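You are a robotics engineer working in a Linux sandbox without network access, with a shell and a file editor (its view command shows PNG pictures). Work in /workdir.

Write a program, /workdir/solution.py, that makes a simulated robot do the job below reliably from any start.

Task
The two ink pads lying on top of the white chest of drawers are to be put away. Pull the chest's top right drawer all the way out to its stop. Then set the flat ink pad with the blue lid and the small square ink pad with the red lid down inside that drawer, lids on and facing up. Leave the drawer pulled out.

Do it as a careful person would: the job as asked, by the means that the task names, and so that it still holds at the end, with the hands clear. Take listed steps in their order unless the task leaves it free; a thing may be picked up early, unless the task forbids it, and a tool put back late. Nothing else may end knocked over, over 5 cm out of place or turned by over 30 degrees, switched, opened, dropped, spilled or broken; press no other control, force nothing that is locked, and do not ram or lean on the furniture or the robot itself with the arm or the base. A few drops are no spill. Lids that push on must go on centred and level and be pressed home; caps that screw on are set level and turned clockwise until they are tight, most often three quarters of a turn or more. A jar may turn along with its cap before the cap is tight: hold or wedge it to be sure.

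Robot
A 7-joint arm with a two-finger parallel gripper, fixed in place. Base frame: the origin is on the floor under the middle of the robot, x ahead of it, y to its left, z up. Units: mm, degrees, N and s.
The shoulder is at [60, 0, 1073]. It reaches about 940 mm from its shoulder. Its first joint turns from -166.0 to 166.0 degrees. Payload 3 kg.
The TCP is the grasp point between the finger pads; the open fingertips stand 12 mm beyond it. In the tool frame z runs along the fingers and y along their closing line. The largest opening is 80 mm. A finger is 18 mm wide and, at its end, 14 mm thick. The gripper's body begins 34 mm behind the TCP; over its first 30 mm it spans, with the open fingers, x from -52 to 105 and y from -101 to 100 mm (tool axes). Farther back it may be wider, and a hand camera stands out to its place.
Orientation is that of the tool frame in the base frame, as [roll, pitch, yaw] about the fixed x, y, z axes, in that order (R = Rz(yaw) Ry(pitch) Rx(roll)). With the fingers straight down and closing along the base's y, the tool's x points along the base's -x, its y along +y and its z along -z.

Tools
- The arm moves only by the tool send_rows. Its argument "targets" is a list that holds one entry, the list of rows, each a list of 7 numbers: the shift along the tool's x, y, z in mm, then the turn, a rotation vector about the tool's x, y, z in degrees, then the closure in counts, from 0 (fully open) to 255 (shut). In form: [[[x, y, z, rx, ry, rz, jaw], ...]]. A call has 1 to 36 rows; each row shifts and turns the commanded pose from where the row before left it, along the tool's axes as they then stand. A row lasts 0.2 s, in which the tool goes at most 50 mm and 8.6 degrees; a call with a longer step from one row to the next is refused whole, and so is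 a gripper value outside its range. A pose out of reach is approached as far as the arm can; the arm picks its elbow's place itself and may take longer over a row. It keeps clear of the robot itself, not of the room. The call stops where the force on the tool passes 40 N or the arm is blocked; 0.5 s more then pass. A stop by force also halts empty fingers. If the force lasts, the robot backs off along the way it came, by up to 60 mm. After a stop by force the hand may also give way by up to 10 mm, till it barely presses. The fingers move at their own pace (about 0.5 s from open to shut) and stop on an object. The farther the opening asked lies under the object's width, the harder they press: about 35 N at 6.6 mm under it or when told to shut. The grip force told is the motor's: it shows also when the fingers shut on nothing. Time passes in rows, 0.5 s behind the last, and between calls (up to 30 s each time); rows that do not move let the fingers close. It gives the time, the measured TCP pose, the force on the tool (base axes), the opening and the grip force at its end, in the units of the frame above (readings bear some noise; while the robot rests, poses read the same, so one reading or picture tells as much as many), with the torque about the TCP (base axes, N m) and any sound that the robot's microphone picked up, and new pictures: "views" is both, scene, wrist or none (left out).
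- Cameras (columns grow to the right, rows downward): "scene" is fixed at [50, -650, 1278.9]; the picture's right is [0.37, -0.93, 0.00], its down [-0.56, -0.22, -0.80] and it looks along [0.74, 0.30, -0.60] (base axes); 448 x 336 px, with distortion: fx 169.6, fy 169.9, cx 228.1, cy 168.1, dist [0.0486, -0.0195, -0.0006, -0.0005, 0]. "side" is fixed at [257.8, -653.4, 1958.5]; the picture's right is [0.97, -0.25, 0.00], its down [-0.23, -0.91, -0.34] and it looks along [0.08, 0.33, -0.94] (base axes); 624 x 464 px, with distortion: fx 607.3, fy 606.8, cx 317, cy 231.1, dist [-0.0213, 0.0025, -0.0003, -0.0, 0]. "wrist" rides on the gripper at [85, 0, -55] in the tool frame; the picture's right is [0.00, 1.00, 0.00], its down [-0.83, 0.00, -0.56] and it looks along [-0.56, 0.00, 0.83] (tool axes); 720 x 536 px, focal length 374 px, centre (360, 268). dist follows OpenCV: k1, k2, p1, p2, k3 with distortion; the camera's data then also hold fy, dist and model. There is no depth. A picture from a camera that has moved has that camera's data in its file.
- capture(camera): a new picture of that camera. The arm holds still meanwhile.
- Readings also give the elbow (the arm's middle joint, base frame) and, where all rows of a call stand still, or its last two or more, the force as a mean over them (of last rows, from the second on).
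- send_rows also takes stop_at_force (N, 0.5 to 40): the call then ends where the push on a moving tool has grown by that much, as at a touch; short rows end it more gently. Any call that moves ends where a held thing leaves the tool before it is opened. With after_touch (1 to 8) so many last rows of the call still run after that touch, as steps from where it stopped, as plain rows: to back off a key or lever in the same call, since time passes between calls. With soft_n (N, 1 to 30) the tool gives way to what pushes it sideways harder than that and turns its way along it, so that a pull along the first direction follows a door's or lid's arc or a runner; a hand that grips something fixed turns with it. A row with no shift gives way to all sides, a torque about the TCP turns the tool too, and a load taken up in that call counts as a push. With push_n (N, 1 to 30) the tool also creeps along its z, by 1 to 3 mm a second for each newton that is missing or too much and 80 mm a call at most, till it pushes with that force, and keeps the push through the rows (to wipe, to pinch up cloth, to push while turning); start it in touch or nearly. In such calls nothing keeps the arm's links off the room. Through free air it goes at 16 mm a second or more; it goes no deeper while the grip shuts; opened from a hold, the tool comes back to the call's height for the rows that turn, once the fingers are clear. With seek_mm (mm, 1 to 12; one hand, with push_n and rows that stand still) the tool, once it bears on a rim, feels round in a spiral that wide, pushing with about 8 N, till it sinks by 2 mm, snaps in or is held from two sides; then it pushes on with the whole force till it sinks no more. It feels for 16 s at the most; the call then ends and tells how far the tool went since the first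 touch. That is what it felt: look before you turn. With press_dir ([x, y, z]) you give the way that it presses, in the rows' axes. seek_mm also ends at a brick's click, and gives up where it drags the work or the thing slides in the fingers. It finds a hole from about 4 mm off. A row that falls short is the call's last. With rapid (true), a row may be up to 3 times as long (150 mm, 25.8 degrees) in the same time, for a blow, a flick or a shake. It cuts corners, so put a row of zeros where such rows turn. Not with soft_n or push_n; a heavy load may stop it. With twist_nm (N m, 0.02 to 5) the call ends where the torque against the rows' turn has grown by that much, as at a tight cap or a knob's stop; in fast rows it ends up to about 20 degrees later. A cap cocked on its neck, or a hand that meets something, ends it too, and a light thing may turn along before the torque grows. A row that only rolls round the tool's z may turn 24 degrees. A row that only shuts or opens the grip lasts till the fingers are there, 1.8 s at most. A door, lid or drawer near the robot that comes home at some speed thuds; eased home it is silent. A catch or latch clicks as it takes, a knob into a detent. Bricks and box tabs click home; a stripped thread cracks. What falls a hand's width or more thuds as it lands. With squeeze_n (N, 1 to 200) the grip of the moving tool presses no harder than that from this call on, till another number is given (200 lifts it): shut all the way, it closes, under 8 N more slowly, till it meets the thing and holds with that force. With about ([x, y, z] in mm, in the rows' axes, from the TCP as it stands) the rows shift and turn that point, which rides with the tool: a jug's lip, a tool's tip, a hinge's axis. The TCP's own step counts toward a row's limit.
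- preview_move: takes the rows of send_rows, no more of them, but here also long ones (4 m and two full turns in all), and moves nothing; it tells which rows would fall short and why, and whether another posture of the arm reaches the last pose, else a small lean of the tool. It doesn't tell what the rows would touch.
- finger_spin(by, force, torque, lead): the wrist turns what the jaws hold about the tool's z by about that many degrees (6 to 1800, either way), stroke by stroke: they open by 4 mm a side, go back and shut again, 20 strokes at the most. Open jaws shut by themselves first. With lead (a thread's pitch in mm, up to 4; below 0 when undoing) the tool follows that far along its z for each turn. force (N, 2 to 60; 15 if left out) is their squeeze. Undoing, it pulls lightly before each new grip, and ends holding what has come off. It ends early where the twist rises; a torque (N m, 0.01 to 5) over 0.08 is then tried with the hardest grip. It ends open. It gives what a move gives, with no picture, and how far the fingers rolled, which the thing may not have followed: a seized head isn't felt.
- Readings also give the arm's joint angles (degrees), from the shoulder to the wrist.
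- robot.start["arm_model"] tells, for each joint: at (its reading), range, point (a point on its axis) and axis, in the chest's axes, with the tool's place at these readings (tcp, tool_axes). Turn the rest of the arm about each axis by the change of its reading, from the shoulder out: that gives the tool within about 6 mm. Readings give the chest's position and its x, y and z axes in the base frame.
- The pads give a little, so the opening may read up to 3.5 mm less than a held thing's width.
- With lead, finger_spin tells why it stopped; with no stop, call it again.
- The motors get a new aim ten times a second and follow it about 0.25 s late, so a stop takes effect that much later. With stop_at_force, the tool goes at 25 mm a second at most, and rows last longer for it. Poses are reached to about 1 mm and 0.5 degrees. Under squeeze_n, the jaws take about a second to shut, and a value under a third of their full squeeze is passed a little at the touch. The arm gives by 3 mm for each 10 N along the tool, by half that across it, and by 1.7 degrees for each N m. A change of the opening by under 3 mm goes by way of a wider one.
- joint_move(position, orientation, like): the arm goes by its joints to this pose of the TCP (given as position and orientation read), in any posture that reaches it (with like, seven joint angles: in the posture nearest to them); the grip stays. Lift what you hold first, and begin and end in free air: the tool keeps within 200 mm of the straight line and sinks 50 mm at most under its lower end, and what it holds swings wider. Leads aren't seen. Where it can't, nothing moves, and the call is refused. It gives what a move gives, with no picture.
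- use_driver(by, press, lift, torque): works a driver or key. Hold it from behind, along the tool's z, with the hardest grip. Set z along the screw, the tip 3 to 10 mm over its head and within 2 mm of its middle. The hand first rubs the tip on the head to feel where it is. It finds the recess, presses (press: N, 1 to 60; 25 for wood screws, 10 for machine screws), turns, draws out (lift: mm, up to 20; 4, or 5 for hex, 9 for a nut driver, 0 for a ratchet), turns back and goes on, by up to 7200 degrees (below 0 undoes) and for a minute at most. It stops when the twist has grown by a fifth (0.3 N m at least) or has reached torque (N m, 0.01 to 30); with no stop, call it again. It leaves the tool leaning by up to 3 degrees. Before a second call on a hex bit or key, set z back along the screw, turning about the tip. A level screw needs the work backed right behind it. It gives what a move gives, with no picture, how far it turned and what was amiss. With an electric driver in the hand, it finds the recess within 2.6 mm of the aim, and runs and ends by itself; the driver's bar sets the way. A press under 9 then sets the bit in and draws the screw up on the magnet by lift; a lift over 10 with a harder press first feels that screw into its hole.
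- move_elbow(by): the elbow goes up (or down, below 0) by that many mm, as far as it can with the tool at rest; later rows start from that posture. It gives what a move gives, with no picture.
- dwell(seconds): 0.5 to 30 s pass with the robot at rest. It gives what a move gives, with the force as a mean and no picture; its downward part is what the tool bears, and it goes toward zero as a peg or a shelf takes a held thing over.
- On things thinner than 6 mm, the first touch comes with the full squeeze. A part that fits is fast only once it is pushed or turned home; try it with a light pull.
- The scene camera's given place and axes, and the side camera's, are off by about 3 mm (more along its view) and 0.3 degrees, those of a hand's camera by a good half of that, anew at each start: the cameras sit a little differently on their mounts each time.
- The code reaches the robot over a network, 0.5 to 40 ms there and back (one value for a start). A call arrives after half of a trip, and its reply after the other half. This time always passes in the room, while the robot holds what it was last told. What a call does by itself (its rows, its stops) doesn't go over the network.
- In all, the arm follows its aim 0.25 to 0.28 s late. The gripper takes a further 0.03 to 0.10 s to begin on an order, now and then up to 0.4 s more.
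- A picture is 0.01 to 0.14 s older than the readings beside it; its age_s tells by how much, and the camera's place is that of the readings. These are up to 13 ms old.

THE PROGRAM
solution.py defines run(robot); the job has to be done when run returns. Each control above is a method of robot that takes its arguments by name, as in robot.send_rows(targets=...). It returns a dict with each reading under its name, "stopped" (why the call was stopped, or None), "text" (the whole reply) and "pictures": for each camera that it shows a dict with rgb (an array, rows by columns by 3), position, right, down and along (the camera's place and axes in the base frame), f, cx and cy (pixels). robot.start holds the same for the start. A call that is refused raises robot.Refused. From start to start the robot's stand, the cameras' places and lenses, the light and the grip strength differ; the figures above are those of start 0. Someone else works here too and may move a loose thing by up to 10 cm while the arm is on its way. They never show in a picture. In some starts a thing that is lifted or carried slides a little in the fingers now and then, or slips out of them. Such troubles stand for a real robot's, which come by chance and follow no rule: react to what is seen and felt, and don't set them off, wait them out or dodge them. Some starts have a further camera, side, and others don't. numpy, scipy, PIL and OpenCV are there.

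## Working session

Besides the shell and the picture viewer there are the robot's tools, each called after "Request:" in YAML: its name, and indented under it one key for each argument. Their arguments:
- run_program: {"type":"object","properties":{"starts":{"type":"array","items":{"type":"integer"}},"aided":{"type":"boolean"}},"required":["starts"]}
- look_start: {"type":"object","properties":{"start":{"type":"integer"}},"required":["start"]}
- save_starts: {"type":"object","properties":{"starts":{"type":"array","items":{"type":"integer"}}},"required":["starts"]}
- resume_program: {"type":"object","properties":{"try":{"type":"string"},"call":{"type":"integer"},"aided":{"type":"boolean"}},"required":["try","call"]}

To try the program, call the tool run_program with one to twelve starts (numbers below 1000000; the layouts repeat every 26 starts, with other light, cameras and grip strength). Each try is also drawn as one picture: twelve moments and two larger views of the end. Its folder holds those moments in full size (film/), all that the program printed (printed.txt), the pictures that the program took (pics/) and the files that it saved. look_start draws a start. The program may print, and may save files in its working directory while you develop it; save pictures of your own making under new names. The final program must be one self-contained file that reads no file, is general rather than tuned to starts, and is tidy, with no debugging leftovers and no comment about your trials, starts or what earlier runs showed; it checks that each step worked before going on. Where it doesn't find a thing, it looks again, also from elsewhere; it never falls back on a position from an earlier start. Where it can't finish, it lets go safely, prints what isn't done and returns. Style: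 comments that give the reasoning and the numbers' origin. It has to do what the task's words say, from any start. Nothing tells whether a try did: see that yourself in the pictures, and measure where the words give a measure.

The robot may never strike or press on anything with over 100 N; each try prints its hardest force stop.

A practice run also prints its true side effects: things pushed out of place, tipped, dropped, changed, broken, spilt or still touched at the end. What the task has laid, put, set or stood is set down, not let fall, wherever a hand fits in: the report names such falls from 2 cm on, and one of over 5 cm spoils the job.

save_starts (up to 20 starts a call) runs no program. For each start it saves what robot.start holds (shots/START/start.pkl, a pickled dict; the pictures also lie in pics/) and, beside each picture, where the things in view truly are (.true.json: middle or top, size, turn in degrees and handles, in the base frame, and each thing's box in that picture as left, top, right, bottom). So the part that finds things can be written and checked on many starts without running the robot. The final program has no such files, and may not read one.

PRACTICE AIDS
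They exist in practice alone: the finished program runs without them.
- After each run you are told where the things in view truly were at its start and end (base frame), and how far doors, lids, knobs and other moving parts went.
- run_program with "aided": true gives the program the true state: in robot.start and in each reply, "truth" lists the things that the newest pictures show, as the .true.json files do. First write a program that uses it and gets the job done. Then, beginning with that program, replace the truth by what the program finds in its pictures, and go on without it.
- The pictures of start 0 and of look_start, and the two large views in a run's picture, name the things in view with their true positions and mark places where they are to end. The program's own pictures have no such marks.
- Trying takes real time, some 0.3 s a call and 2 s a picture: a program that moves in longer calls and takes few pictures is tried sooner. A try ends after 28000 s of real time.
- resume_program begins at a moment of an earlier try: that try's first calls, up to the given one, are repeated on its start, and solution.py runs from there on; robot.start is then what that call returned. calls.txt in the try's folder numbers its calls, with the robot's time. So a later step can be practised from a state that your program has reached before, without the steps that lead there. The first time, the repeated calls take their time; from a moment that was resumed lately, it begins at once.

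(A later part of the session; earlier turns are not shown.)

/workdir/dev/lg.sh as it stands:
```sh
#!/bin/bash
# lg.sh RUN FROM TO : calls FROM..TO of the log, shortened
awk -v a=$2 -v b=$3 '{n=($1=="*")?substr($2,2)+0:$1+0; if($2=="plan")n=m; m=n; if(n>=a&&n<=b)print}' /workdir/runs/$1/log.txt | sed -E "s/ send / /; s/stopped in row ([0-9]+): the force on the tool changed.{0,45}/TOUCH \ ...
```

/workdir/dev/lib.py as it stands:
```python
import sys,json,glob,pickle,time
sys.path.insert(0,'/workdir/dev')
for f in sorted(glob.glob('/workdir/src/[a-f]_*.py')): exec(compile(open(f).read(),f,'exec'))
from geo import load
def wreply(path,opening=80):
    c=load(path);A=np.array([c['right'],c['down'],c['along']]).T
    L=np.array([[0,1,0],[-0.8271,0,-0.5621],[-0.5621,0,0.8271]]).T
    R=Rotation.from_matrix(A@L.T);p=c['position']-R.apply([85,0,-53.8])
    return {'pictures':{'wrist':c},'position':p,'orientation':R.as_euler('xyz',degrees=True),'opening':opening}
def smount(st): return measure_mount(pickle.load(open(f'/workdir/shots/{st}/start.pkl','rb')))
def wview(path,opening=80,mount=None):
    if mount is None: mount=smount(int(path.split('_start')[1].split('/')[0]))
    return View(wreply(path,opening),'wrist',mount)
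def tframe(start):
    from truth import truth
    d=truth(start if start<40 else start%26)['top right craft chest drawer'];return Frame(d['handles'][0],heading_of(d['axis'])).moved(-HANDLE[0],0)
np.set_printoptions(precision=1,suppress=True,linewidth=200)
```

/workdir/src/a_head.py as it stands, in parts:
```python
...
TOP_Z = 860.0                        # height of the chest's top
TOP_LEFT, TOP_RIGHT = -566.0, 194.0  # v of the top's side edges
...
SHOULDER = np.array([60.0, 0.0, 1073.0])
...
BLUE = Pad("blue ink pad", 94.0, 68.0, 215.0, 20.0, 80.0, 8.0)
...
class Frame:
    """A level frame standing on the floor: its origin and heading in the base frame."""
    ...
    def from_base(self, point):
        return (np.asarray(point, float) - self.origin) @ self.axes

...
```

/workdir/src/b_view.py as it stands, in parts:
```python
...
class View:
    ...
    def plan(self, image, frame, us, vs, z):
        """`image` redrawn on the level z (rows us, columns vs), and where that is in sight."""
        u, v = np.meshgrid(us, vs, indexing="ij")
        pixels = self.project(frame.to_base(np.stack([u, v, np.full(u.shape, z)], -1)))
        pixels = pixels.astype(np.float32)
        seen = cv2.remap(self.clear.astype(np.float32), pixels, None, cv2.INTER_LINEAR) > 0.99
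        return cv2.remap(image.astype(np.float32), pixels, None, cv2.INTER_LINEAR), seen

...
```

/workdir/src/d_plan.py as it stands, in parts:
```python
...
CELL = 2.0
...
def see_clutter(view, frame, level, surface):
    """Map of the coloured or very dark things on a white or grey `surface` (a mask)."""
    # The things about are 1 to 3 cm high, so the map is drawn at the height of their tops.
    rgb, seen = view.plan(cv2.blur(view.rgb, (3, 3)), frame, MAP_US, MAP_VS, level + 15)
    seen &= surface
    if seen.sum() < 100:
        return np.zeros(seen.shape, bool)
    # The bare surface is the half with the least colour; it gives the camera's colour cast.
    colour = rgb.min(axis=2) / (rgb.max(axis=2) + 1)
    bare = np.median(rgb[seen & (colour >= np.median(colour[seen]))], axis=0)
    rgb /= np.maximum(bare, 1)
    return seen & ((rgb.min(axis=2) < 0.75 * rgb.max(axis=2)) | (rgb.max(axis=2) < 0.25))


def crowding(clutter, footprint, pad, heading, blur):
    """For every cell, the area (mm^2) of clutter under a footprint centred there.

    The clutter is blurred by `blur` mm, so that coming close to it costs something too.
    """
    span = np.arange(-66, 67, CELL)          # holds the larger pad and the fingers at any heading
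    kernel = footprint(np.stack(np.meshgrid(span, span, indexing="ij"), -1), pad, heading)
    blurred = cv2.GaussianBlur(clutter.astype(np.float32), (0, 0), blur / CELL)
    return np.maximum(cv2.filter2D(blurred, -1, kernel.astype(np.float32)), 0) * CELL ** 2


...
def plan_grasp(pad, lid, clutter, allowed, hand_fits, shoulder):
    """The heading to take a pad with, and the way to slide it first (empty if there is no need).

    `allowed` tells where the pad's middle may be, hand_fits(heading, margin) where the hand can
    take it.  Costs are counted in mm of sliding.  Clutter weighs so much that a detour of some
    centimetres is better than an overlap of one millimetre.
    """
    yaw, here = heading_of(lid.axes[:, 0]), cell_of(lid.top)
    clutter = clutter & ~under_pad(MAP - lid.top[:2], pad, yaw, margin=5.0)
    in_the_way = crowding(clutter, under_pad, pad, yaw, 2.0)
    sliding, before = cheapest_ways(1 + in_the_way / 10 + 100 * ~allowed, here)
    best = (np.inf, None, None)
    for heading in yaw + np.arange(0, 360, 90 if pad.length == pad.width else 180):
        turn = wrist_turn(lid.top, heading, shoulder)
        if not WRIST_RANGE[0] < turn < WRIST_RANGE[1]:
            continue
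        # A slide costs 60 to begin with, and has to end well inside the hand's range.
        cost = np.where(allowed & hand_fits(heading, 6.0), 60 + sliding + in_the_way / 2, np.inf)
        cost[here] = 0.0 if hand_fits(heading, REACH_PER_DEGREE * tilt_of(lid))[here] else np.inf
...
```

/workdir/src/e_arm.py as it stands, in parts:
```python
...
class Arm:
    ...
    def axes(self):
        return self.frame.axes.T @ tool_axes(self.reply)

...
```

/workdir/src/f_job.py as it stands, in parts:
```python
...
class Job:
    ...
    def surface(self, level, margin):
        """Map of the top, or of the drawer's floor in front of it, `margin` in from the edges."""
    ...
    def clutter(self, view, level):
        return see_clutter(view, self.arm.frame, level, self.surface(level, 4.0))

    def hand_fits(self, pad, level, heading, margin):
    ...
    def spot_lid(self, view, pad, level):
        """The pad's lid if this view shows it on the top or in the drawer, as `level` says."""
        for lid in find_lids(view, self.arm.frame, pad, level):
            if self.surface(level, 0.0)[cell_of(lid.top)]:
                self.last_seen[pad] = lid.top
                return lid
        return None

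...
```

View /workdir/runs/034_start919/film.png

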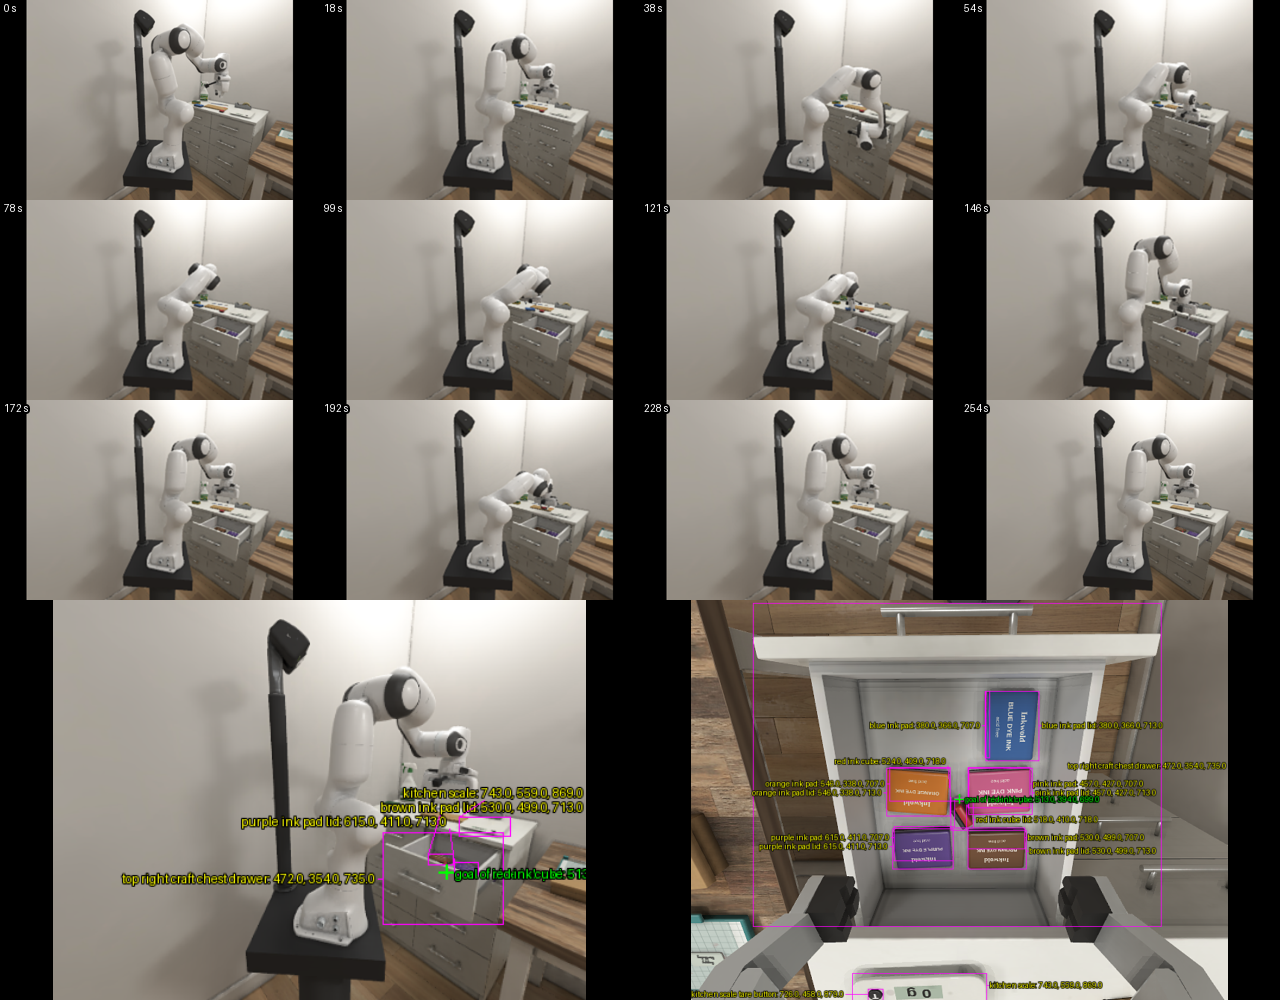

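```bash
cd /workdir && dev/lg.sh 039_start919 38 72 's/xxxx//' | cut -c1-230; ls runs/039_start919/pics
```

```text
38 1 look t79.8 p[ -22.4 -360.3 999.8] F[0.2, 0.3, -0.3] op 80.0 q[ 40 44 36 84 -44 28 -154] e[ 449 -64 1251] [blue [ -57.4 -373.4 867. ] y90 t0] [red [ -56. -102.6 867. ] y90 t0] [blue lid [ -57.4 -373.4 874. ] y90 t0] [env [-145
* @38 locate( blu) -> (Lid([ -57.5 -373.4 880. ],90.1,tilt 0.0) )
* plan -> (90.1 ([ -42. -362.] [ -44. -224.] [ -36. -216.] [ -28. -216.]))
39 2 t81.2 p[ -61.4 -373.2 941.6] F[1.3, 0.1, 1.1] op 80.0 q[ 48 60 36 60 -40 45 -164] e[ 415 -101 1169] [blue [ -57.4 -373.4 867. ] y90 t0] [red [ -56. -102.6 867. ] y90 t0] [blue lid [ -57.4 -373.4 874. ] y90 t0] [env [-145.5 -2
40 1 look t81.9 p[ -60.4 -374.8 939.9] F[-1.0, 0.2, 0.1] op 80.0 q[ 48 60 35 60 -40 45 -164] e[ 417 -103 1167] [blue [ -57.4 -373.4 867. ] y90 t0] [blue lid [ -57.4 -373.4 874. ] y90 t0] [env [-145.5 -212.4 867. ] y94 t0] [red lid
* @40 hover( blu Lid([ -57.5 -373.4 880. ],90.1,tilt 0.0) [-3. -1.3 14.6] ) -> Lid([ -57.7 -373.5 880. ],90.3,tilt 0.0)
41 1 t83.3 p[ -60.4 -374.6 940. ] F[0.3, 0.4, -0.5] op 0.1 q[ 48 60 35 60 -40 45 -164] e[ 417 -103 1167] [blue [ -57.4 -373.4 867. ] y90 t0] [blue lid [ -57.4 -373.4 874. ] y90 t0] [env [-145.5 -212.4 867. ] y94 t0] [red lid [ -56
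42 2 t84.2 p[ -61.4 -375.2 905.9] F[-0.7, 0.3, 0.8] op 0.1 q[ 49 63 34 59 -41 42 -163] e[ 412 -107 1151] [blue [ -57.4 -373.4 867. ] y90 t0] [blue lid [ -57.4 -373.4 874. ] y90 t0] [env [-145.5 -212.4 867. ] y94 t0] [red lid [ -56
43 7 {'stop_at_force': 3.0} t86.2 p[ -61.1 -374.8 894.5] F[0.4, -0.2, 1.4] op 0.1 q[ 49 64 34 59 -41 42 -163] e[ 410 -104 1146] TOUCH 7 [blue [ -56.7 -372.7 867. ] y90 t0] [blue lid [ -56.7 -372.7 874. ] y90 t0] [env [-145.5 -212.
* @43 touch_lid( blu [ -60.7 -374.8 894.6]) -> None
44 5 {'push_n': 5.0} t87.7 p[ -45.4 -363.3 894.6] F[-0.6, 1.0, 5.0] op 0.1 q[ 46 60 34 68 -42 38 -160] e[ 415 -88 1173] [blue [ -41.9 -362.1 867. ] y90 t0] [blue lid [ -41.9 -362.1 874. ] y90 t0] [env [-144.8 -210.3 867. ] y95 t0]
45 35 {'push_n': 5.0} t95.3 p[ -45.7 -227.2 894.4] F[-0.2, 0.6, 5.3] op 0.1 q[ 30 53 36 84 -41 31 -168] e[ 427 -7 1213] [blue [ -43. -225.6 867. ] y90 t0] [blue lid [ -43. -225.6 874. ] y90 t0] [env [-144.8 -210.3 867. ] y95 t0] [
46 3 {'push_n': 5.0} t96.4 p[ -39.4 -216.9 894.4] F[-0.2, 1.1, 4.2] op 0.1 q[ 28 52 37 86 -41 30 -168] e[ 430 -1 1218] [blue [ -35.9 -215.7 867. ] y90 t0] [blue lid [ -35.9 -215.7 874. ] y90 t0] [env [-144.8 -210.3 867. ] y95 t0] 
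47 3 {'push_n': 5.0} t97.5 p[ -31.3 -217.3 894.3] F[0.6, 0.2, 4.6] op 0.1 q[ 27 50 36 89 -42 29 -168] e[ 437 1 1225] [blue [ -28.1 -216.4 867. ] y90 t0] [blue lid [ -28.1 -216.4 874. ] y90 t0] [env [-144.8 -210.3 867. ] y95 t0] [r
* @47 slide( blu Lid([ -57.5 -373.4 880. ],90.1,tilt 0.0) ([ -42. -362.] [ -44. -224.] [ -36. -216.] [ -28. -216.])) -> None
* @47 fetch( blu Lid([ -57.5 -373.4 880. ],90.1,tilt 0.0) -1) -> None
48 2 t98.5 p[ -31.2 -218.1 926.7] F[-0.3, -0.1, -1.0] op 0.1 q[ 26 48 39 89 -40 32 -169] e[ 442 3 1240] [blue [ -27.4 -215.6 867. ] y90 t0] [blue lid [ -27.4 -215.6 874. ] y90 t0] [red lid [ -56. -102.6 874. ] y90 t0] [env [-144.8
49 1 t99.6 p[ -31.5 -218.3 926.7] F[-0.5, -0.4, 0.7] op 79.8 q[ 26 48 39 89 -40 32 -169] e[ 442 3 1240] [blue [ -27.4 -215.6 867. ] y90 t0] [blue lid [ -27.4 -215.6 874. ] y90 t0] [env [-144.8 -210.3 867. ] y95 t0] [red lid [ -56.
50 1 t100.3 p[ -31.3 -218.5 930.1] F[0.5, 0.7, 0.5] op 79.8 q[ 26 47 39 89 -40 32 -169] e[ 444 5 1241] [blue [ -27.4 -215.6 867. ] y90 t0] [blue lid [ -27.4 -215.6 874. ] y90 t0] [red lid [ -56. -102.6 874. ] y90 t0] [env [-144.8 
51 3 t101.6 p[ 11.3 -205.2 998.3] F[-0.3, 0.8, -0.5] op 79.8 q[ 23 31 36 106 -43 18 -151] e[ 500 -2 1311] [blue [ -27.4 -215.6 867. ] y90 t0] [blue lid [ -27.4 -215.6 874. ] y90 t0] [red lid [ -56. -102.6 874. ] y90 t0] [env [-144
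52 1 look t102.3 p[ 11.1 -205.4 998.2] F[0.5, 0.2, -0.1] op 79.8 q[ 23 31 36 106 -43 19 -151] e[ 500 -2 1311] [blue [ -27.4 -215.6 867. ] y90 t0] [red [ -56. -102.6 867. ] y90 t0] [blue lid [ -27.4 -215.6 874. ] y90 t0] [red lid [
* @52 locate( blu) -> (Lid([ -28. -216.1 880. ],90.0,tilt 0.0) )
* plan -> (90.0 ())
53 27 t108.7 p[ 209.4 -1. 1042.3] F[-0.5, 0.0, 0.3] op 79.8 q[ 31 3 10 117 -2 73 -3] e[ 621 -28 1386] [blue [ -27.4 -215.6 867. ] y90 t0] [red [ -56. -102.6 867. ] y90 t0] [red lid [ -56. -102.6 874. ] y90 t0] [blue lid [ -27.4 -2
54 1 look t109.5 p[ 209.5 -0.9 1042.3] F[1.0, 0.9, -0.2] op 79.8 q[ 31 3 10 117 -2 72 -3] e[ 623 -30 1384] [blue [ -27.4 -215.6 867. ] y90 t0] [red [ -56. -102.6 867. ] y90 t0] [red lid [ -56. -102.6 874. ] y90 t0] [blue lid [ -27
* @54 see_drawer() -> ( 344.5)
* @54 choose_spot( blu -1) -> [236. -24.]
55 13 t112.9 p[ -27. -206.9 924.5] F[-0.2, 0.5, 0.2] op 79.8 q[ 44 52 22 63 -19 68 -70] e[ 424 -64 1208] [blue [ -27.4 -215.6 867. ] y90 t0] [red [ -56. -102.6 867. ] y90 t0] [blue lid [ -27.4 -215.6 874. ] y90 t0] [red lid [ -56.
56 1 look t113.7 p[ -27. -207. 924.2] F[0.8, -0.7, -0.1] op 79.8 q[ 44 52 22 63 -19 68 -69] e[ 424 -66 1205] [blue [ -27.4 -215.6 867. ] y90 t0] [red [ -56. -102.6 867. ] y90 t0] [blue lid [ -27.4 -215.6 874. ] y90 t0] [red lid [ 
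* @56 hover( blu Lid([ -28. -216.1 880. ],90.0,tilt 0.0) [-0. 8. 0.] ) -> Lid([ -27.8 -216.5 880. ],90.2,tilt 0.0)
57 1 t114.6 p[ -27. -207.1 924.2] F[-0.5, 0.4, -0.4] op 79.8 q[ 44 52 22 63 -19 68 -69] e[ 424 -66 1205] [blue [ -27.4 -215.6 867. ] y90 t0] [red [ -56. -102.6 867. ] y90 t0] [blue lid [ -27.4 -215.6 874. ] y90 t0] [red lid [ -56.
58 2 t115.5 p[ -28.6 -208.6 899.4] F[0.0, 0.5, -0.5] op 79.8 q[ 44 54 22 63 -19 66 -69] e[ 419 -66 1193] [blue [ -27.4 -215.6 867. ] y90 t0] [red [ -56. -102.6 867. ] y90 t0] [blue lid [ -27.4 -215.6 874. ] y90 t0] [red lid [ -56.
59 11 {'stop_at_force': 3.0} t118.5 p[ -27.1 -209.8 872.4] F[0.6, 0.2, -0.4] op 79.8 q[ 44 56 21 64 -20 63 -69] e[ 414 -63 1182] TOUCH 11 blue [ -27.4 -215.6 867. ] y90 t0] [red [ -56. -102.6 867. ] y90 t0] [blue lid [ -27.4 -215.
60 1 t119.2 p[ -26.8 -209.9 873.4] F[0.3, 0.4, -0.4] op 79.8 q[ 44 56 21 64 -20 63 -69] e[ 419 -66 1186] [blue [ -27.4 -215.6 867. ] y90 t0] [red [ -56. -102.6 867. ] y90 t0] [blue lid [ -27.4 -215.6 874. ] y90 t0] [red lid [ -56.
61 1 t120.7 p[ -26.8 -210.1 874.1] F[-0.3, 0.0, 0.8] op 67.6 q[ 44 56 21 64 -20 63 -69] e[ 420 -66 1188] [blue [ -26.7 -214.9 868. ] y90 t1] [red [ -56. -102.6 867. ] y90 t0] [blue lid [ -26.7 -214.9 874. ] y90 t1] [red lid [ -56.
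* @61 pick( blu Lid([ -28. -216.1 880. ],90.0,tilt 0.0) 90.0) -> None
62 2 t121.6 p[ -25.8 -209.8 913.2] F[-0.4, 0.2, -0.6] op 67.6 q[ 44 53 22 64 -19 66 -69] e[ 423 -67 1202] [blue [ -26. -215.6 907. ] y90 t1] [red [ -56. -102.6 867. ] y90 t0] [blue lid [ -26. -215.6 913. ] y90 t1] [red lid [ -56. 
63 1 look t122.3 p[ -26.2 -210.1 913.4] F[-1.2, 0.1, -0.1] op 67.6 q[ 44 53 22 64 -19 66 -69] e[ 423 -67 1202] [blue [ -26. -215.6 907. ] y90 t1] [red [ -56. -102.6 867. ] y90 t0] [blue lid [ -26. -215.6 914. ] y90 t1] [red lid [ 
* @63 slippage( blu) -> [1.8 1.3]
64 1 t123.1 p[ -46.7 -210.5 914.1] F[0.0, 0.5, -1.0] op 67.7 q[ 47 59 21 52 -19 72 -71] e[ 414 -77 1168] [blue [ -46.5 -216.4 908. ] y90 t1] [red [ -56. -102.6 867. ] y90 t0] [blue lid [ -46.5 -216.4 914. ] y90 t1] [env [-144.8 -2
65 5 t124.7 p[-46.4 -80.2 913.6] F[0.2, 0.6, -0.7] op 67.7 q[ 35 53 21 63 -18 67 -79] e[ 421 -17 1200] [blue [-46.2 -85.6 907. ] y90 t1] [red [ -56. -102.6 867. ] y90 t0] [blue lid [-46.2 -85.6 914. ] y90 t1] [red lid [ -56. -102.
66 12 t127.6 p[229.7 -21.3 913.8] F[0.9, -0.1, -0.9] op 67.7 q[ -6 8 48 138 -10 37 -175] e[ 616 -1 1381] [blue [235. -21.1 907. ] y-180 t0] [red [ -56. -102.6 867. ] y90 t0] [blue lid [235. -21.1 914. ] y-180 t1] [red lid [ -56. -
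67 5 t129.1 p[226.3 -23.9 780.1] F[0.5, 0.7, -0.3] op 67.7 q[ 8 30 30 134 -38 24 -155] e[ 523 60 1312] [blue [232.2 -24. 774. ] y-180 t1] [red [ -56. -102.6 867. ] y90 t0] [blue lid [232.2 -24. 780. ] y-180 t1] [red lid [ -56. -10
68 1 t129.8 p[228. -24.1 780.9] F[0.0, 0.1, -0.2] op 67.7 q[ 8 29 30 135 -38 24 -155] e[ 520 58 1314] [blue [233.6 -24. 775. ] y-180 t1] [red [ -56. -102.6 867. ] y90 t0] [blue lid [233.6 -24. 781. ] y-180 t1] [red lid [ -56. -102
69 1 look t130.6 p[227.5 -24.5 780.3] F[0.0, -0.1, -1.2] op 67.7 q[ 8 30 30 135 -38 24 -155] e[ 522 59 1313] [blue [232.9 -24.7 774. ] y-180 t1] [blue lid [232.9 -24.7 780. ] y-180 t1] [red lid [ -56. -102.6 874. ] y90 t0] [env [-
* @69 slippage( blu) -> [1.4 1.2]
70 25 {'stop_at_force': 3.0} t136.2 p[230.7 -24.9 713.5] F[0.1, -0.1, -0.1] op 67.7 q[ 17 39 20 130 -45 17 -149] e[ 480 62 1269] TOUCH 25 blue [236.5 -25.4 707. ] y-180 t1] [blue lid [236.5 -25.4 714. ] y-180 t1] [red lid [ -56. -
71 1 t137.1 p[230.7 -24.9 713.5] F[0.6, -0.5, -0.7] op 80.0 q[ 17 39 20 130 -45 17 -148] e[ 480 62 1269] [blue [236.5 -18.3 707. ] y-180 t0] [blue lid [236.5 -18.3 713. ] y-180 t0] [red lid [ -56. -102.6 874. ] y90 t0] [env [-144.
* @71 carry( blu [236. -24.]) -> None
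* @71 fetch( blu Lid([ -28. -216.1 880. ],90.0,tilt 0.0) -1) -> None
72 9 t139.4 p[230.5 -23.2 928.8] F[0.6, -0.2, 0.0] op 80.0 q[ -9 5 52 138 -6 39 -177] e[ 625 -10 1382] [blue [236.5 -19.7 707. ] y-180 t0] [blue lid [236.5 -19.7 713. ] y-180 t0] [red lid [ -56. -102.6 874. ] y90 t0] [env [-144.8 
000_scene.json
000_scene.png
000_side.json
000_side.png
000_wrist.json
000_wrist.png
003_wrist.json
003_wrist.png
006_wrist.json
006_wrist.png
008_wrist.json
008_wrist.png
011_wrist.json
011_wrist.png
029_wrist.json
029_wrist.png
045_wrist.json
045_wrist.png
049_wrist.json
049_wrist.png
051_wrist.json
051_wrist.png
066_wrist.json
066_wrist.png
069_wrist.json
069_wrist.png
071_wrist.json
071_wrist.png
080_wrist.json
080_wrist.png
087_wrist.json
087_wrist.png
095_wrist.json
095_wrist.png
108_wrist.json
108_wrist.png
112_wrist.json
112_wrist.png
115_wrist.json
115_wrist.png
117_wrist.json
117_wrist.png
131_wrist.json
131_wrist.png
134_wrist.json
134_wrist.png
145_wrist.json
145_wrist.png
148_wrist.json
148_wrist.png
150_wrist.json
150_wrist.png
159_wrist.json
159_wrist.png
165_wrist.json
165_wrist.png
172_wrist.json
172_wrist.png
184_wrist.json
184_wrist.png
189_wrist.json
189_wrist.png
```

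```bash
cd /workdir && cp -r src dev/src_034 && python3 - <<'E'
import re
p='src/d_plan.py'; s=open(p).read()
s=s.replace("""    span = np.arange(-66, 67, CELL)          # holds""","""    span = np.arange(-72, 73, CELL)          # holds""")
s=s.replace("""    in_the_way = crowding(clutter, under_pad, pad, yaw, 2.0)
    sliding, before""","""    # A sliding pad strays from its way by some millimetres, so a margin round it counts too.
    in_the_way = sum(crowding(clutter, partial(under_pad, margin=margin), pad, yaw, 2.0)
                     for margin in (0.0, 8.0))
    sliding, before""")
open(p,'w').write(s)
E
cat > dev/t9.py <<'E'
exec(open('/workdir/dev/lib.py').read())
import re,os
class R: pass
def frame_of(run):
    l=[x for x in open(f'/workdir/runs/{run}/log.txt') if 'find_chest' in x][0]
    m=re.search(r'F\(\[\s*(\S+)\s+(\S+)\s*\],(\S+)\)',l); return Frame((float(m[1]),float(m[2])),float(m[3]))
ims=[]
for run,pic in [a.split(':') for a in sys.argv[1:]]:
    fr=frame_of(run)
    view=wview(f'/workdir/runs/{run}/pics/{pic}_wrist.png',mount=np.array([85,0,-53.8]))
    job=Job.__new__(Job); job.arm=R(); job.arm.frame=fr; job.arm.shoulder=fr.from_base(SHOULDER); job.travel=345; job.last_seen={}
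    lid=job.spot_lid(view,BLUE,TOP_Z); cl=job.clutter(view,TOP_Z)
    h,way=plan_grasp(BLUE,lid,cl,job.surface(TOP_Z,24.0),partial(job.hand_fits,BLUE,TOP_Z),job.arm.shoulder)
    print(run,lid.top,h,way)
    rgb,seen=view.plan(view.rgb,fr,np.arange(-300,60,0.5),np.arange(TOP_LEFT,100,0.5),TOP_Z+15)
    im=np.ascontiguousarray(rgb[...,::-1].astype(np.uint8))
    px=lambda p:(int((p[1]-TOP_LEFT)*2),int((p[0]+300)*2))
    m=cv2.resize(cl.astype(np.uint8),None,fx=4,fy=4,interpolation=cv2.INTER_NEAREST)[:im.shape[0],:im.shape[1]]
    cv2.drawContours(im,cv2.findContours(m,cv2.RETR_LIST,cv2.CHAIN_APPROX_NONE)[0],-1,(0,0,255),1)
    for p in [lid.top[:2]]+way:
        c=[np.array(p)+lid.axes[:2,:2]@(a*47,b*34) for a,b in((1,1),(1,-1),(-1,-1),(-1,1))]
        cv2.polylines(im,[np.array([px(q) for q in c])],True,(0,255,0),1)
    cv2.line(im,(0,600),(2000,600),(255,0,0),1)
    ims.append(im[150:])
cv2.imwrite('/workdir/dev/v.png',np.vstack(ims))
E
python3 dev/t9.py 039_start919:049 039_start313:049; ls runs/039_start313/pics | grep wrist.png | head -9 | tr '\n' ' '
```

```text
039_start919 [ -56.4 -374.3  880. ] 90.79297401370624 [array([ -52., -380.], dtype=float32), array([ -38., -380.], dtype=float32), array([ -24., -366.], dtype=float32), array([ -24., -304.], dtype=float32)]
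000_wrist.png 002_wrist.png 006_wrist.png 008_wrist.png 011_wrist.png 030_wrist.png 044_wrist.png 048_wrist.png 051_wrist.png Traceback (most recent call last):
  File "/workdir/dev/t9.py", line 10, in <module>
    view=wview(f'/workdir/runs/{run}/pics/{pic}_wrist.png',mount=np.array([85,0,-53.8]))
  File "<string>", line 13, in wview
  File "<string>", line 6, in wreply
  File "/workdir/dev/geo.py", line 3, in load
    c=json.load(open(path[:-4]+'.json'))
                ~~~~^^^^^^^^^^^^^^^^^^^
FileNotFoundError: [Errno 2] No such file or directory: '/workdir/runs/039_start313/pics/049_wrist.json'
```

```bash
cd /workdir && python3 dev/t9.py 039_start919:045 039_start313:044
```

```text
Traceback (most recent call last):
  File "/workdir/dev/t9.py", line 13, in <module>
    h,way=plan_grasp(BLUE,lid,cl,job.surface(TOP_Z,24.0),partial(job.hand_fits,BLUE,TOP_Z),job.arm.shoulder)
          ~~~~~~~~~~^^^^^^^^^^^^^^^^^^^^^^^^^^^^^^^^^^^^^^^^^^^^^^^^^^^^^^^^^^^^^^^^^^^^^^^^^^^^^^^^^^^^^^^^
  File "/workdir/src/d_plan.py", line 80, in plan_grasp
    yaw, here = heading_of(lid.axes[:, 0]), cell_of(lid.top)
                           ^^^^^^^^
AttributeError: 'NoneType' object has no attribute 'axes'
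```

View /workdir/dev/v.png

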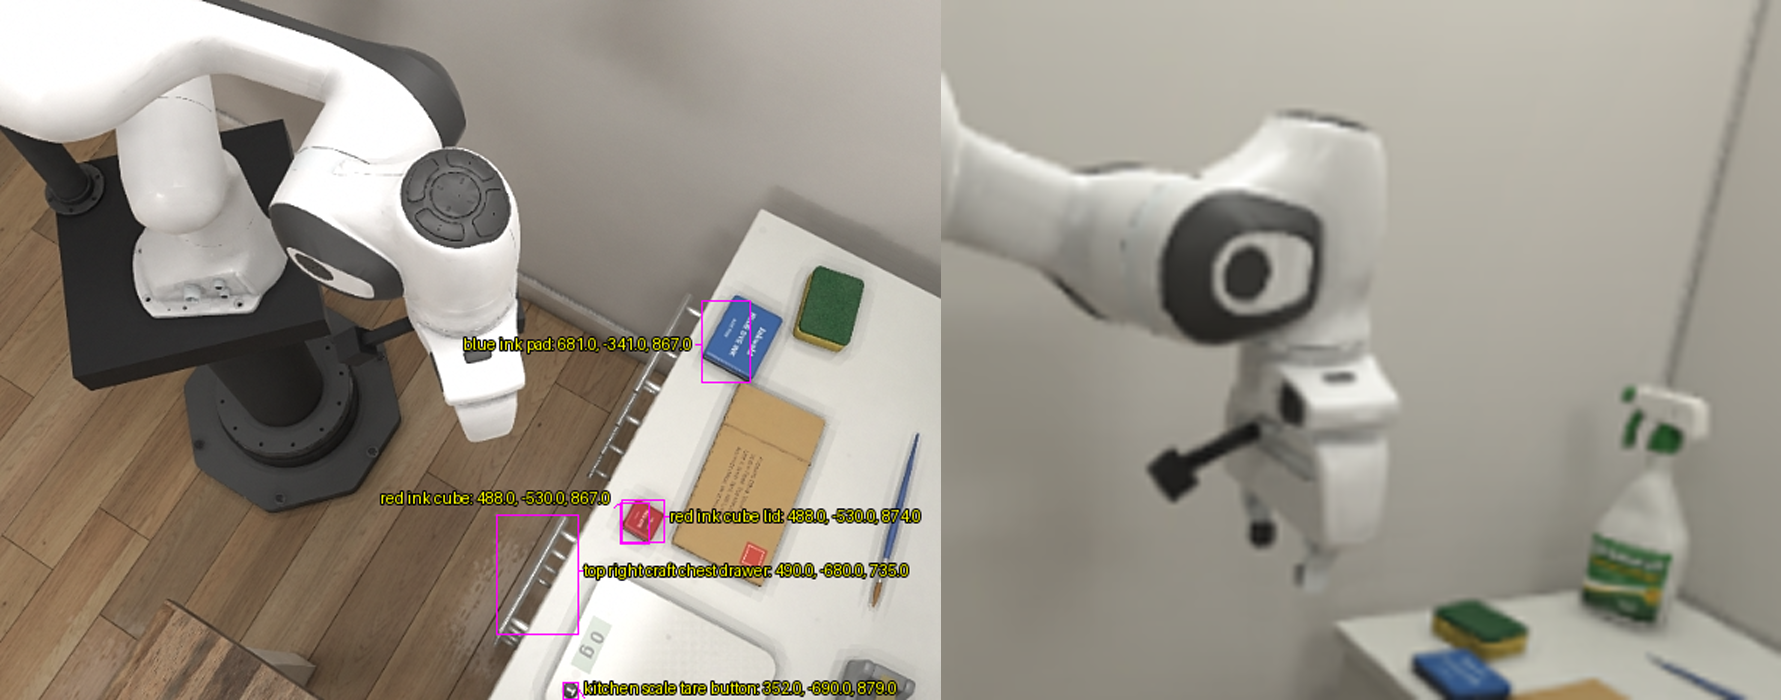

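```bash
cd /workdir && python3 dev/t9.py 039_start919:049 039_start313:048
```

```text
039_start919 [ -56.4 -374.3  880. ] 90.79297401370624 [array([ -52., -380.], dtype=float32), array([ -38., -380.], dtype=float32), array([ -24., -366.], dtype=float32), array([ -24., -304.], dtype=float32)]
039_start313 [ -58.2 -374.9  880. ] 90.60771846691131 [array([ -52., -380.], dtype=float32), array([ -38., -380.], dtype=float32), array([ -24., -366.], dtype=float32), array([ -24., -306.], dtype=float32)]
```

View /workdir/dev/v.png

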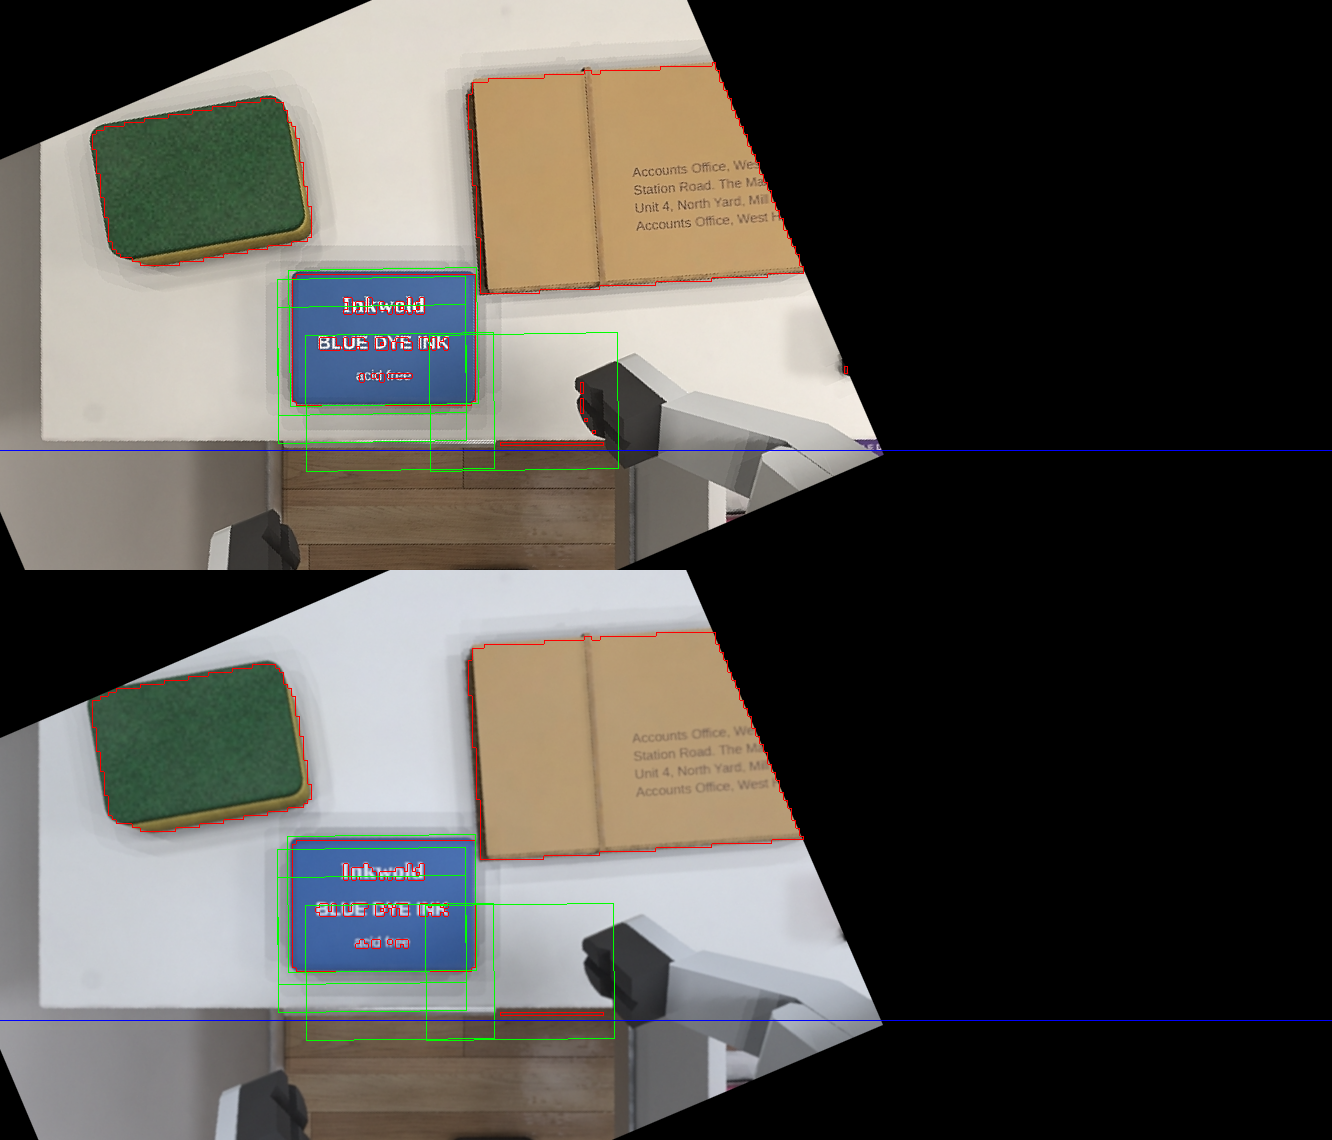

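```bash
cd /workdir && python3 - <<'E'
p='src/f_job.py'; s=open(p).read()
s=s.replace("""        return see_clutter(view, self.arm.frame, level, self.surface(level, 4.0))
""","""        # Drawn at the height of the things' tops, what lies beyond an edge moves in by up to 12.
        return see_clutter(view, self.arm.frame, level, self.surface(level, 12.0))
""")
open(p,'w').write(s)
E
python3 dev/t9.py 039_start919:049 039_start313:048
```

```text
039_start919 [ -56.4 -374.3  880. ] 90.79297401370624 [array([ -52., -380.], dtype=float32), array([ -40., -380.], dtype=float32), array([ -28., -368.], dtype=float32), array([ -24., -304.], dtype=float32)]
039_start313 [ -58.2 -374.9  880. ] 90.60771846691131 [array([ -52., -380.], dtype=float32), array([ -42., -380.], dtype=float32), array([ -30., -368.], dtype=float32), array([ -30., -312.], dtype=float32), array([ -24., -306.], dtype=float32)]
```

View /workdir/dev/v.png

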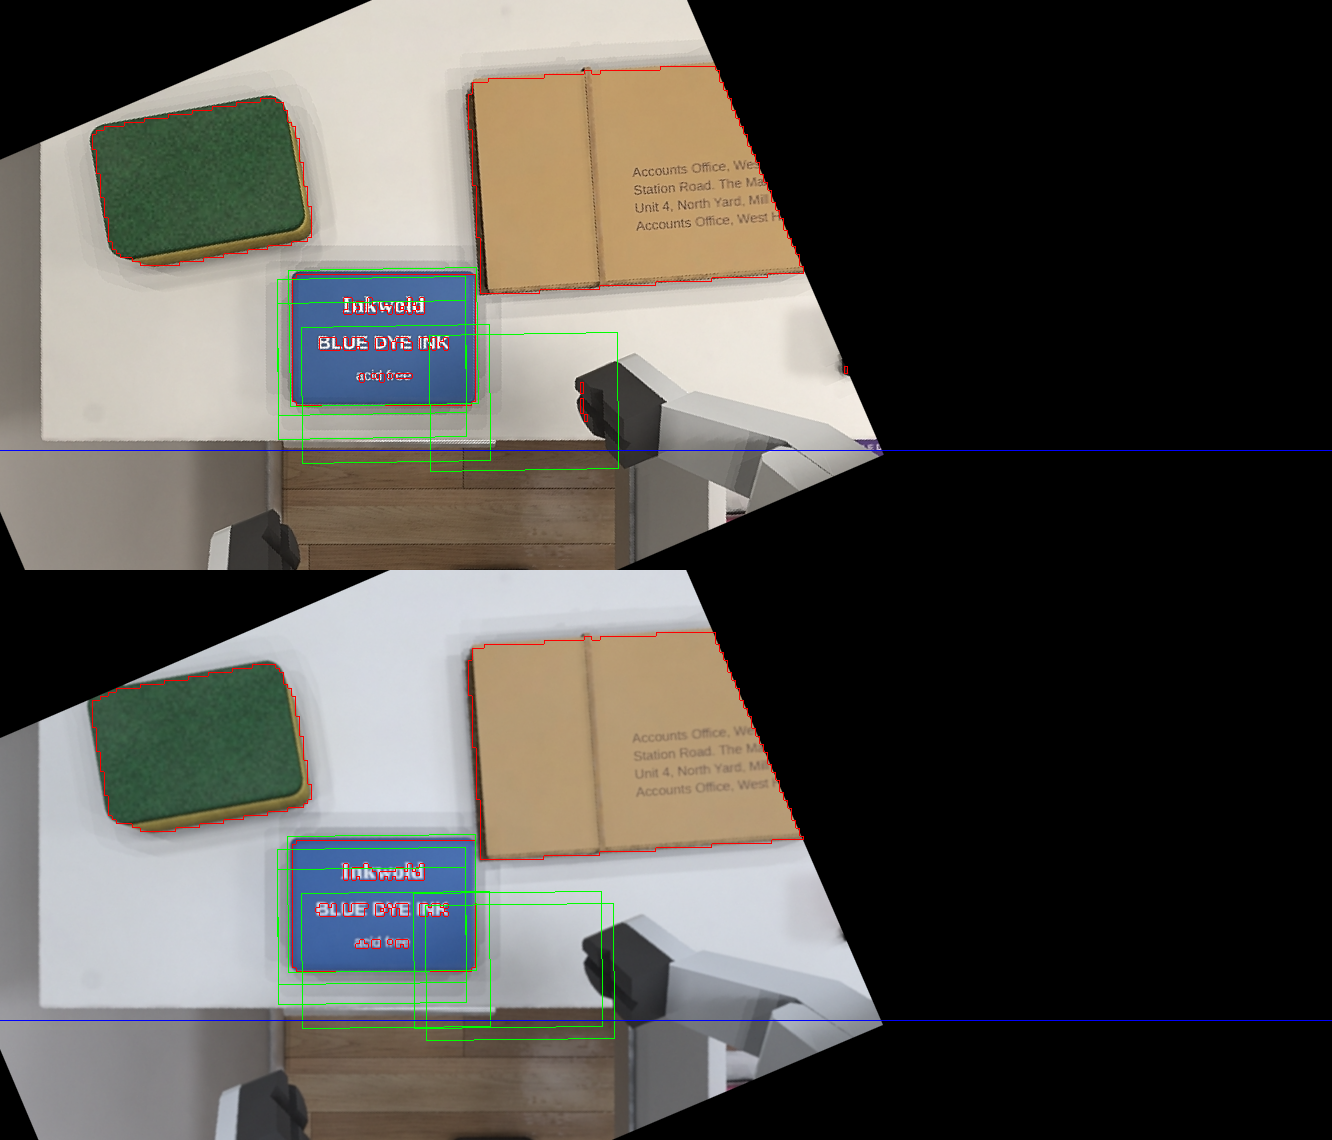

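```bash
cd /workdir && sed -i "s#mount=np.array(\[85,0,-53.8\]))#mount=measure_mount(wreply(f'/workdir/runs/{run}/pics/000_wrist.png',80.2)))#" dev/t9.py && python3 dev/t9.py 039_start919:049 039_start313:048 && python3 - <<'E'
p='/workdir/src/d_plan.py'; s=open(p).read()
s=s.replace("""    seen &= surface
    if seen.sum() < 100:""","""    # The black fingertips may show a little beyond their mask.
    seen = surface & (cv2.erode(seen.astype(np.uint8), np.ones((5, 5))) > 0)
    if seen.sum() < 100:""")
open(p,'w').write(s)
E
python3 dev/t9.py 039_start919:049 039_start313:048
```

```text
039_start919 [ -57.  -374.3  880. ] 90.08650924699272 [array([ -54., -380.], dtype=float32), array([ -40., -380.], dtype=float32), array([ -28., -368.], dtype=float32), array([ -28., -308.], dtype=float32), array([ -24., -304.], dtype=float32)]
039_start313 [ -56.6 -376.1  880. ] 90.0843360991114 [array([ -52., -382.], dtype=float32), array([ -40., -382.], dtype=float32), array([ -28., -370.], dtype=float32), array([ -28., -310.], dtype=float32), array([ -24., -306.], dtype=float32)]
039_start919 [ -57.  -374.3  880. ] 90.08650924699272 [array([ -54., -380.], dtype=float32), array([ -40., -380.], dtype=float32), array([ -28., -368.], dtype=float32), array([ -28., -308.], dtype=float32), array([ -24., -304.], dtype=float32)]
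039_start313 [ -56.6 -376.1  880. ] 90.0843360991114 [array([ -52., -382.], dtype=float32), array([ -40., -382.], dtype=float32), array([ -28., -370.], dtype=float32), array([ -28., -310.], dtype=float32), array([ -24., -306.], dtype=float32)]
```

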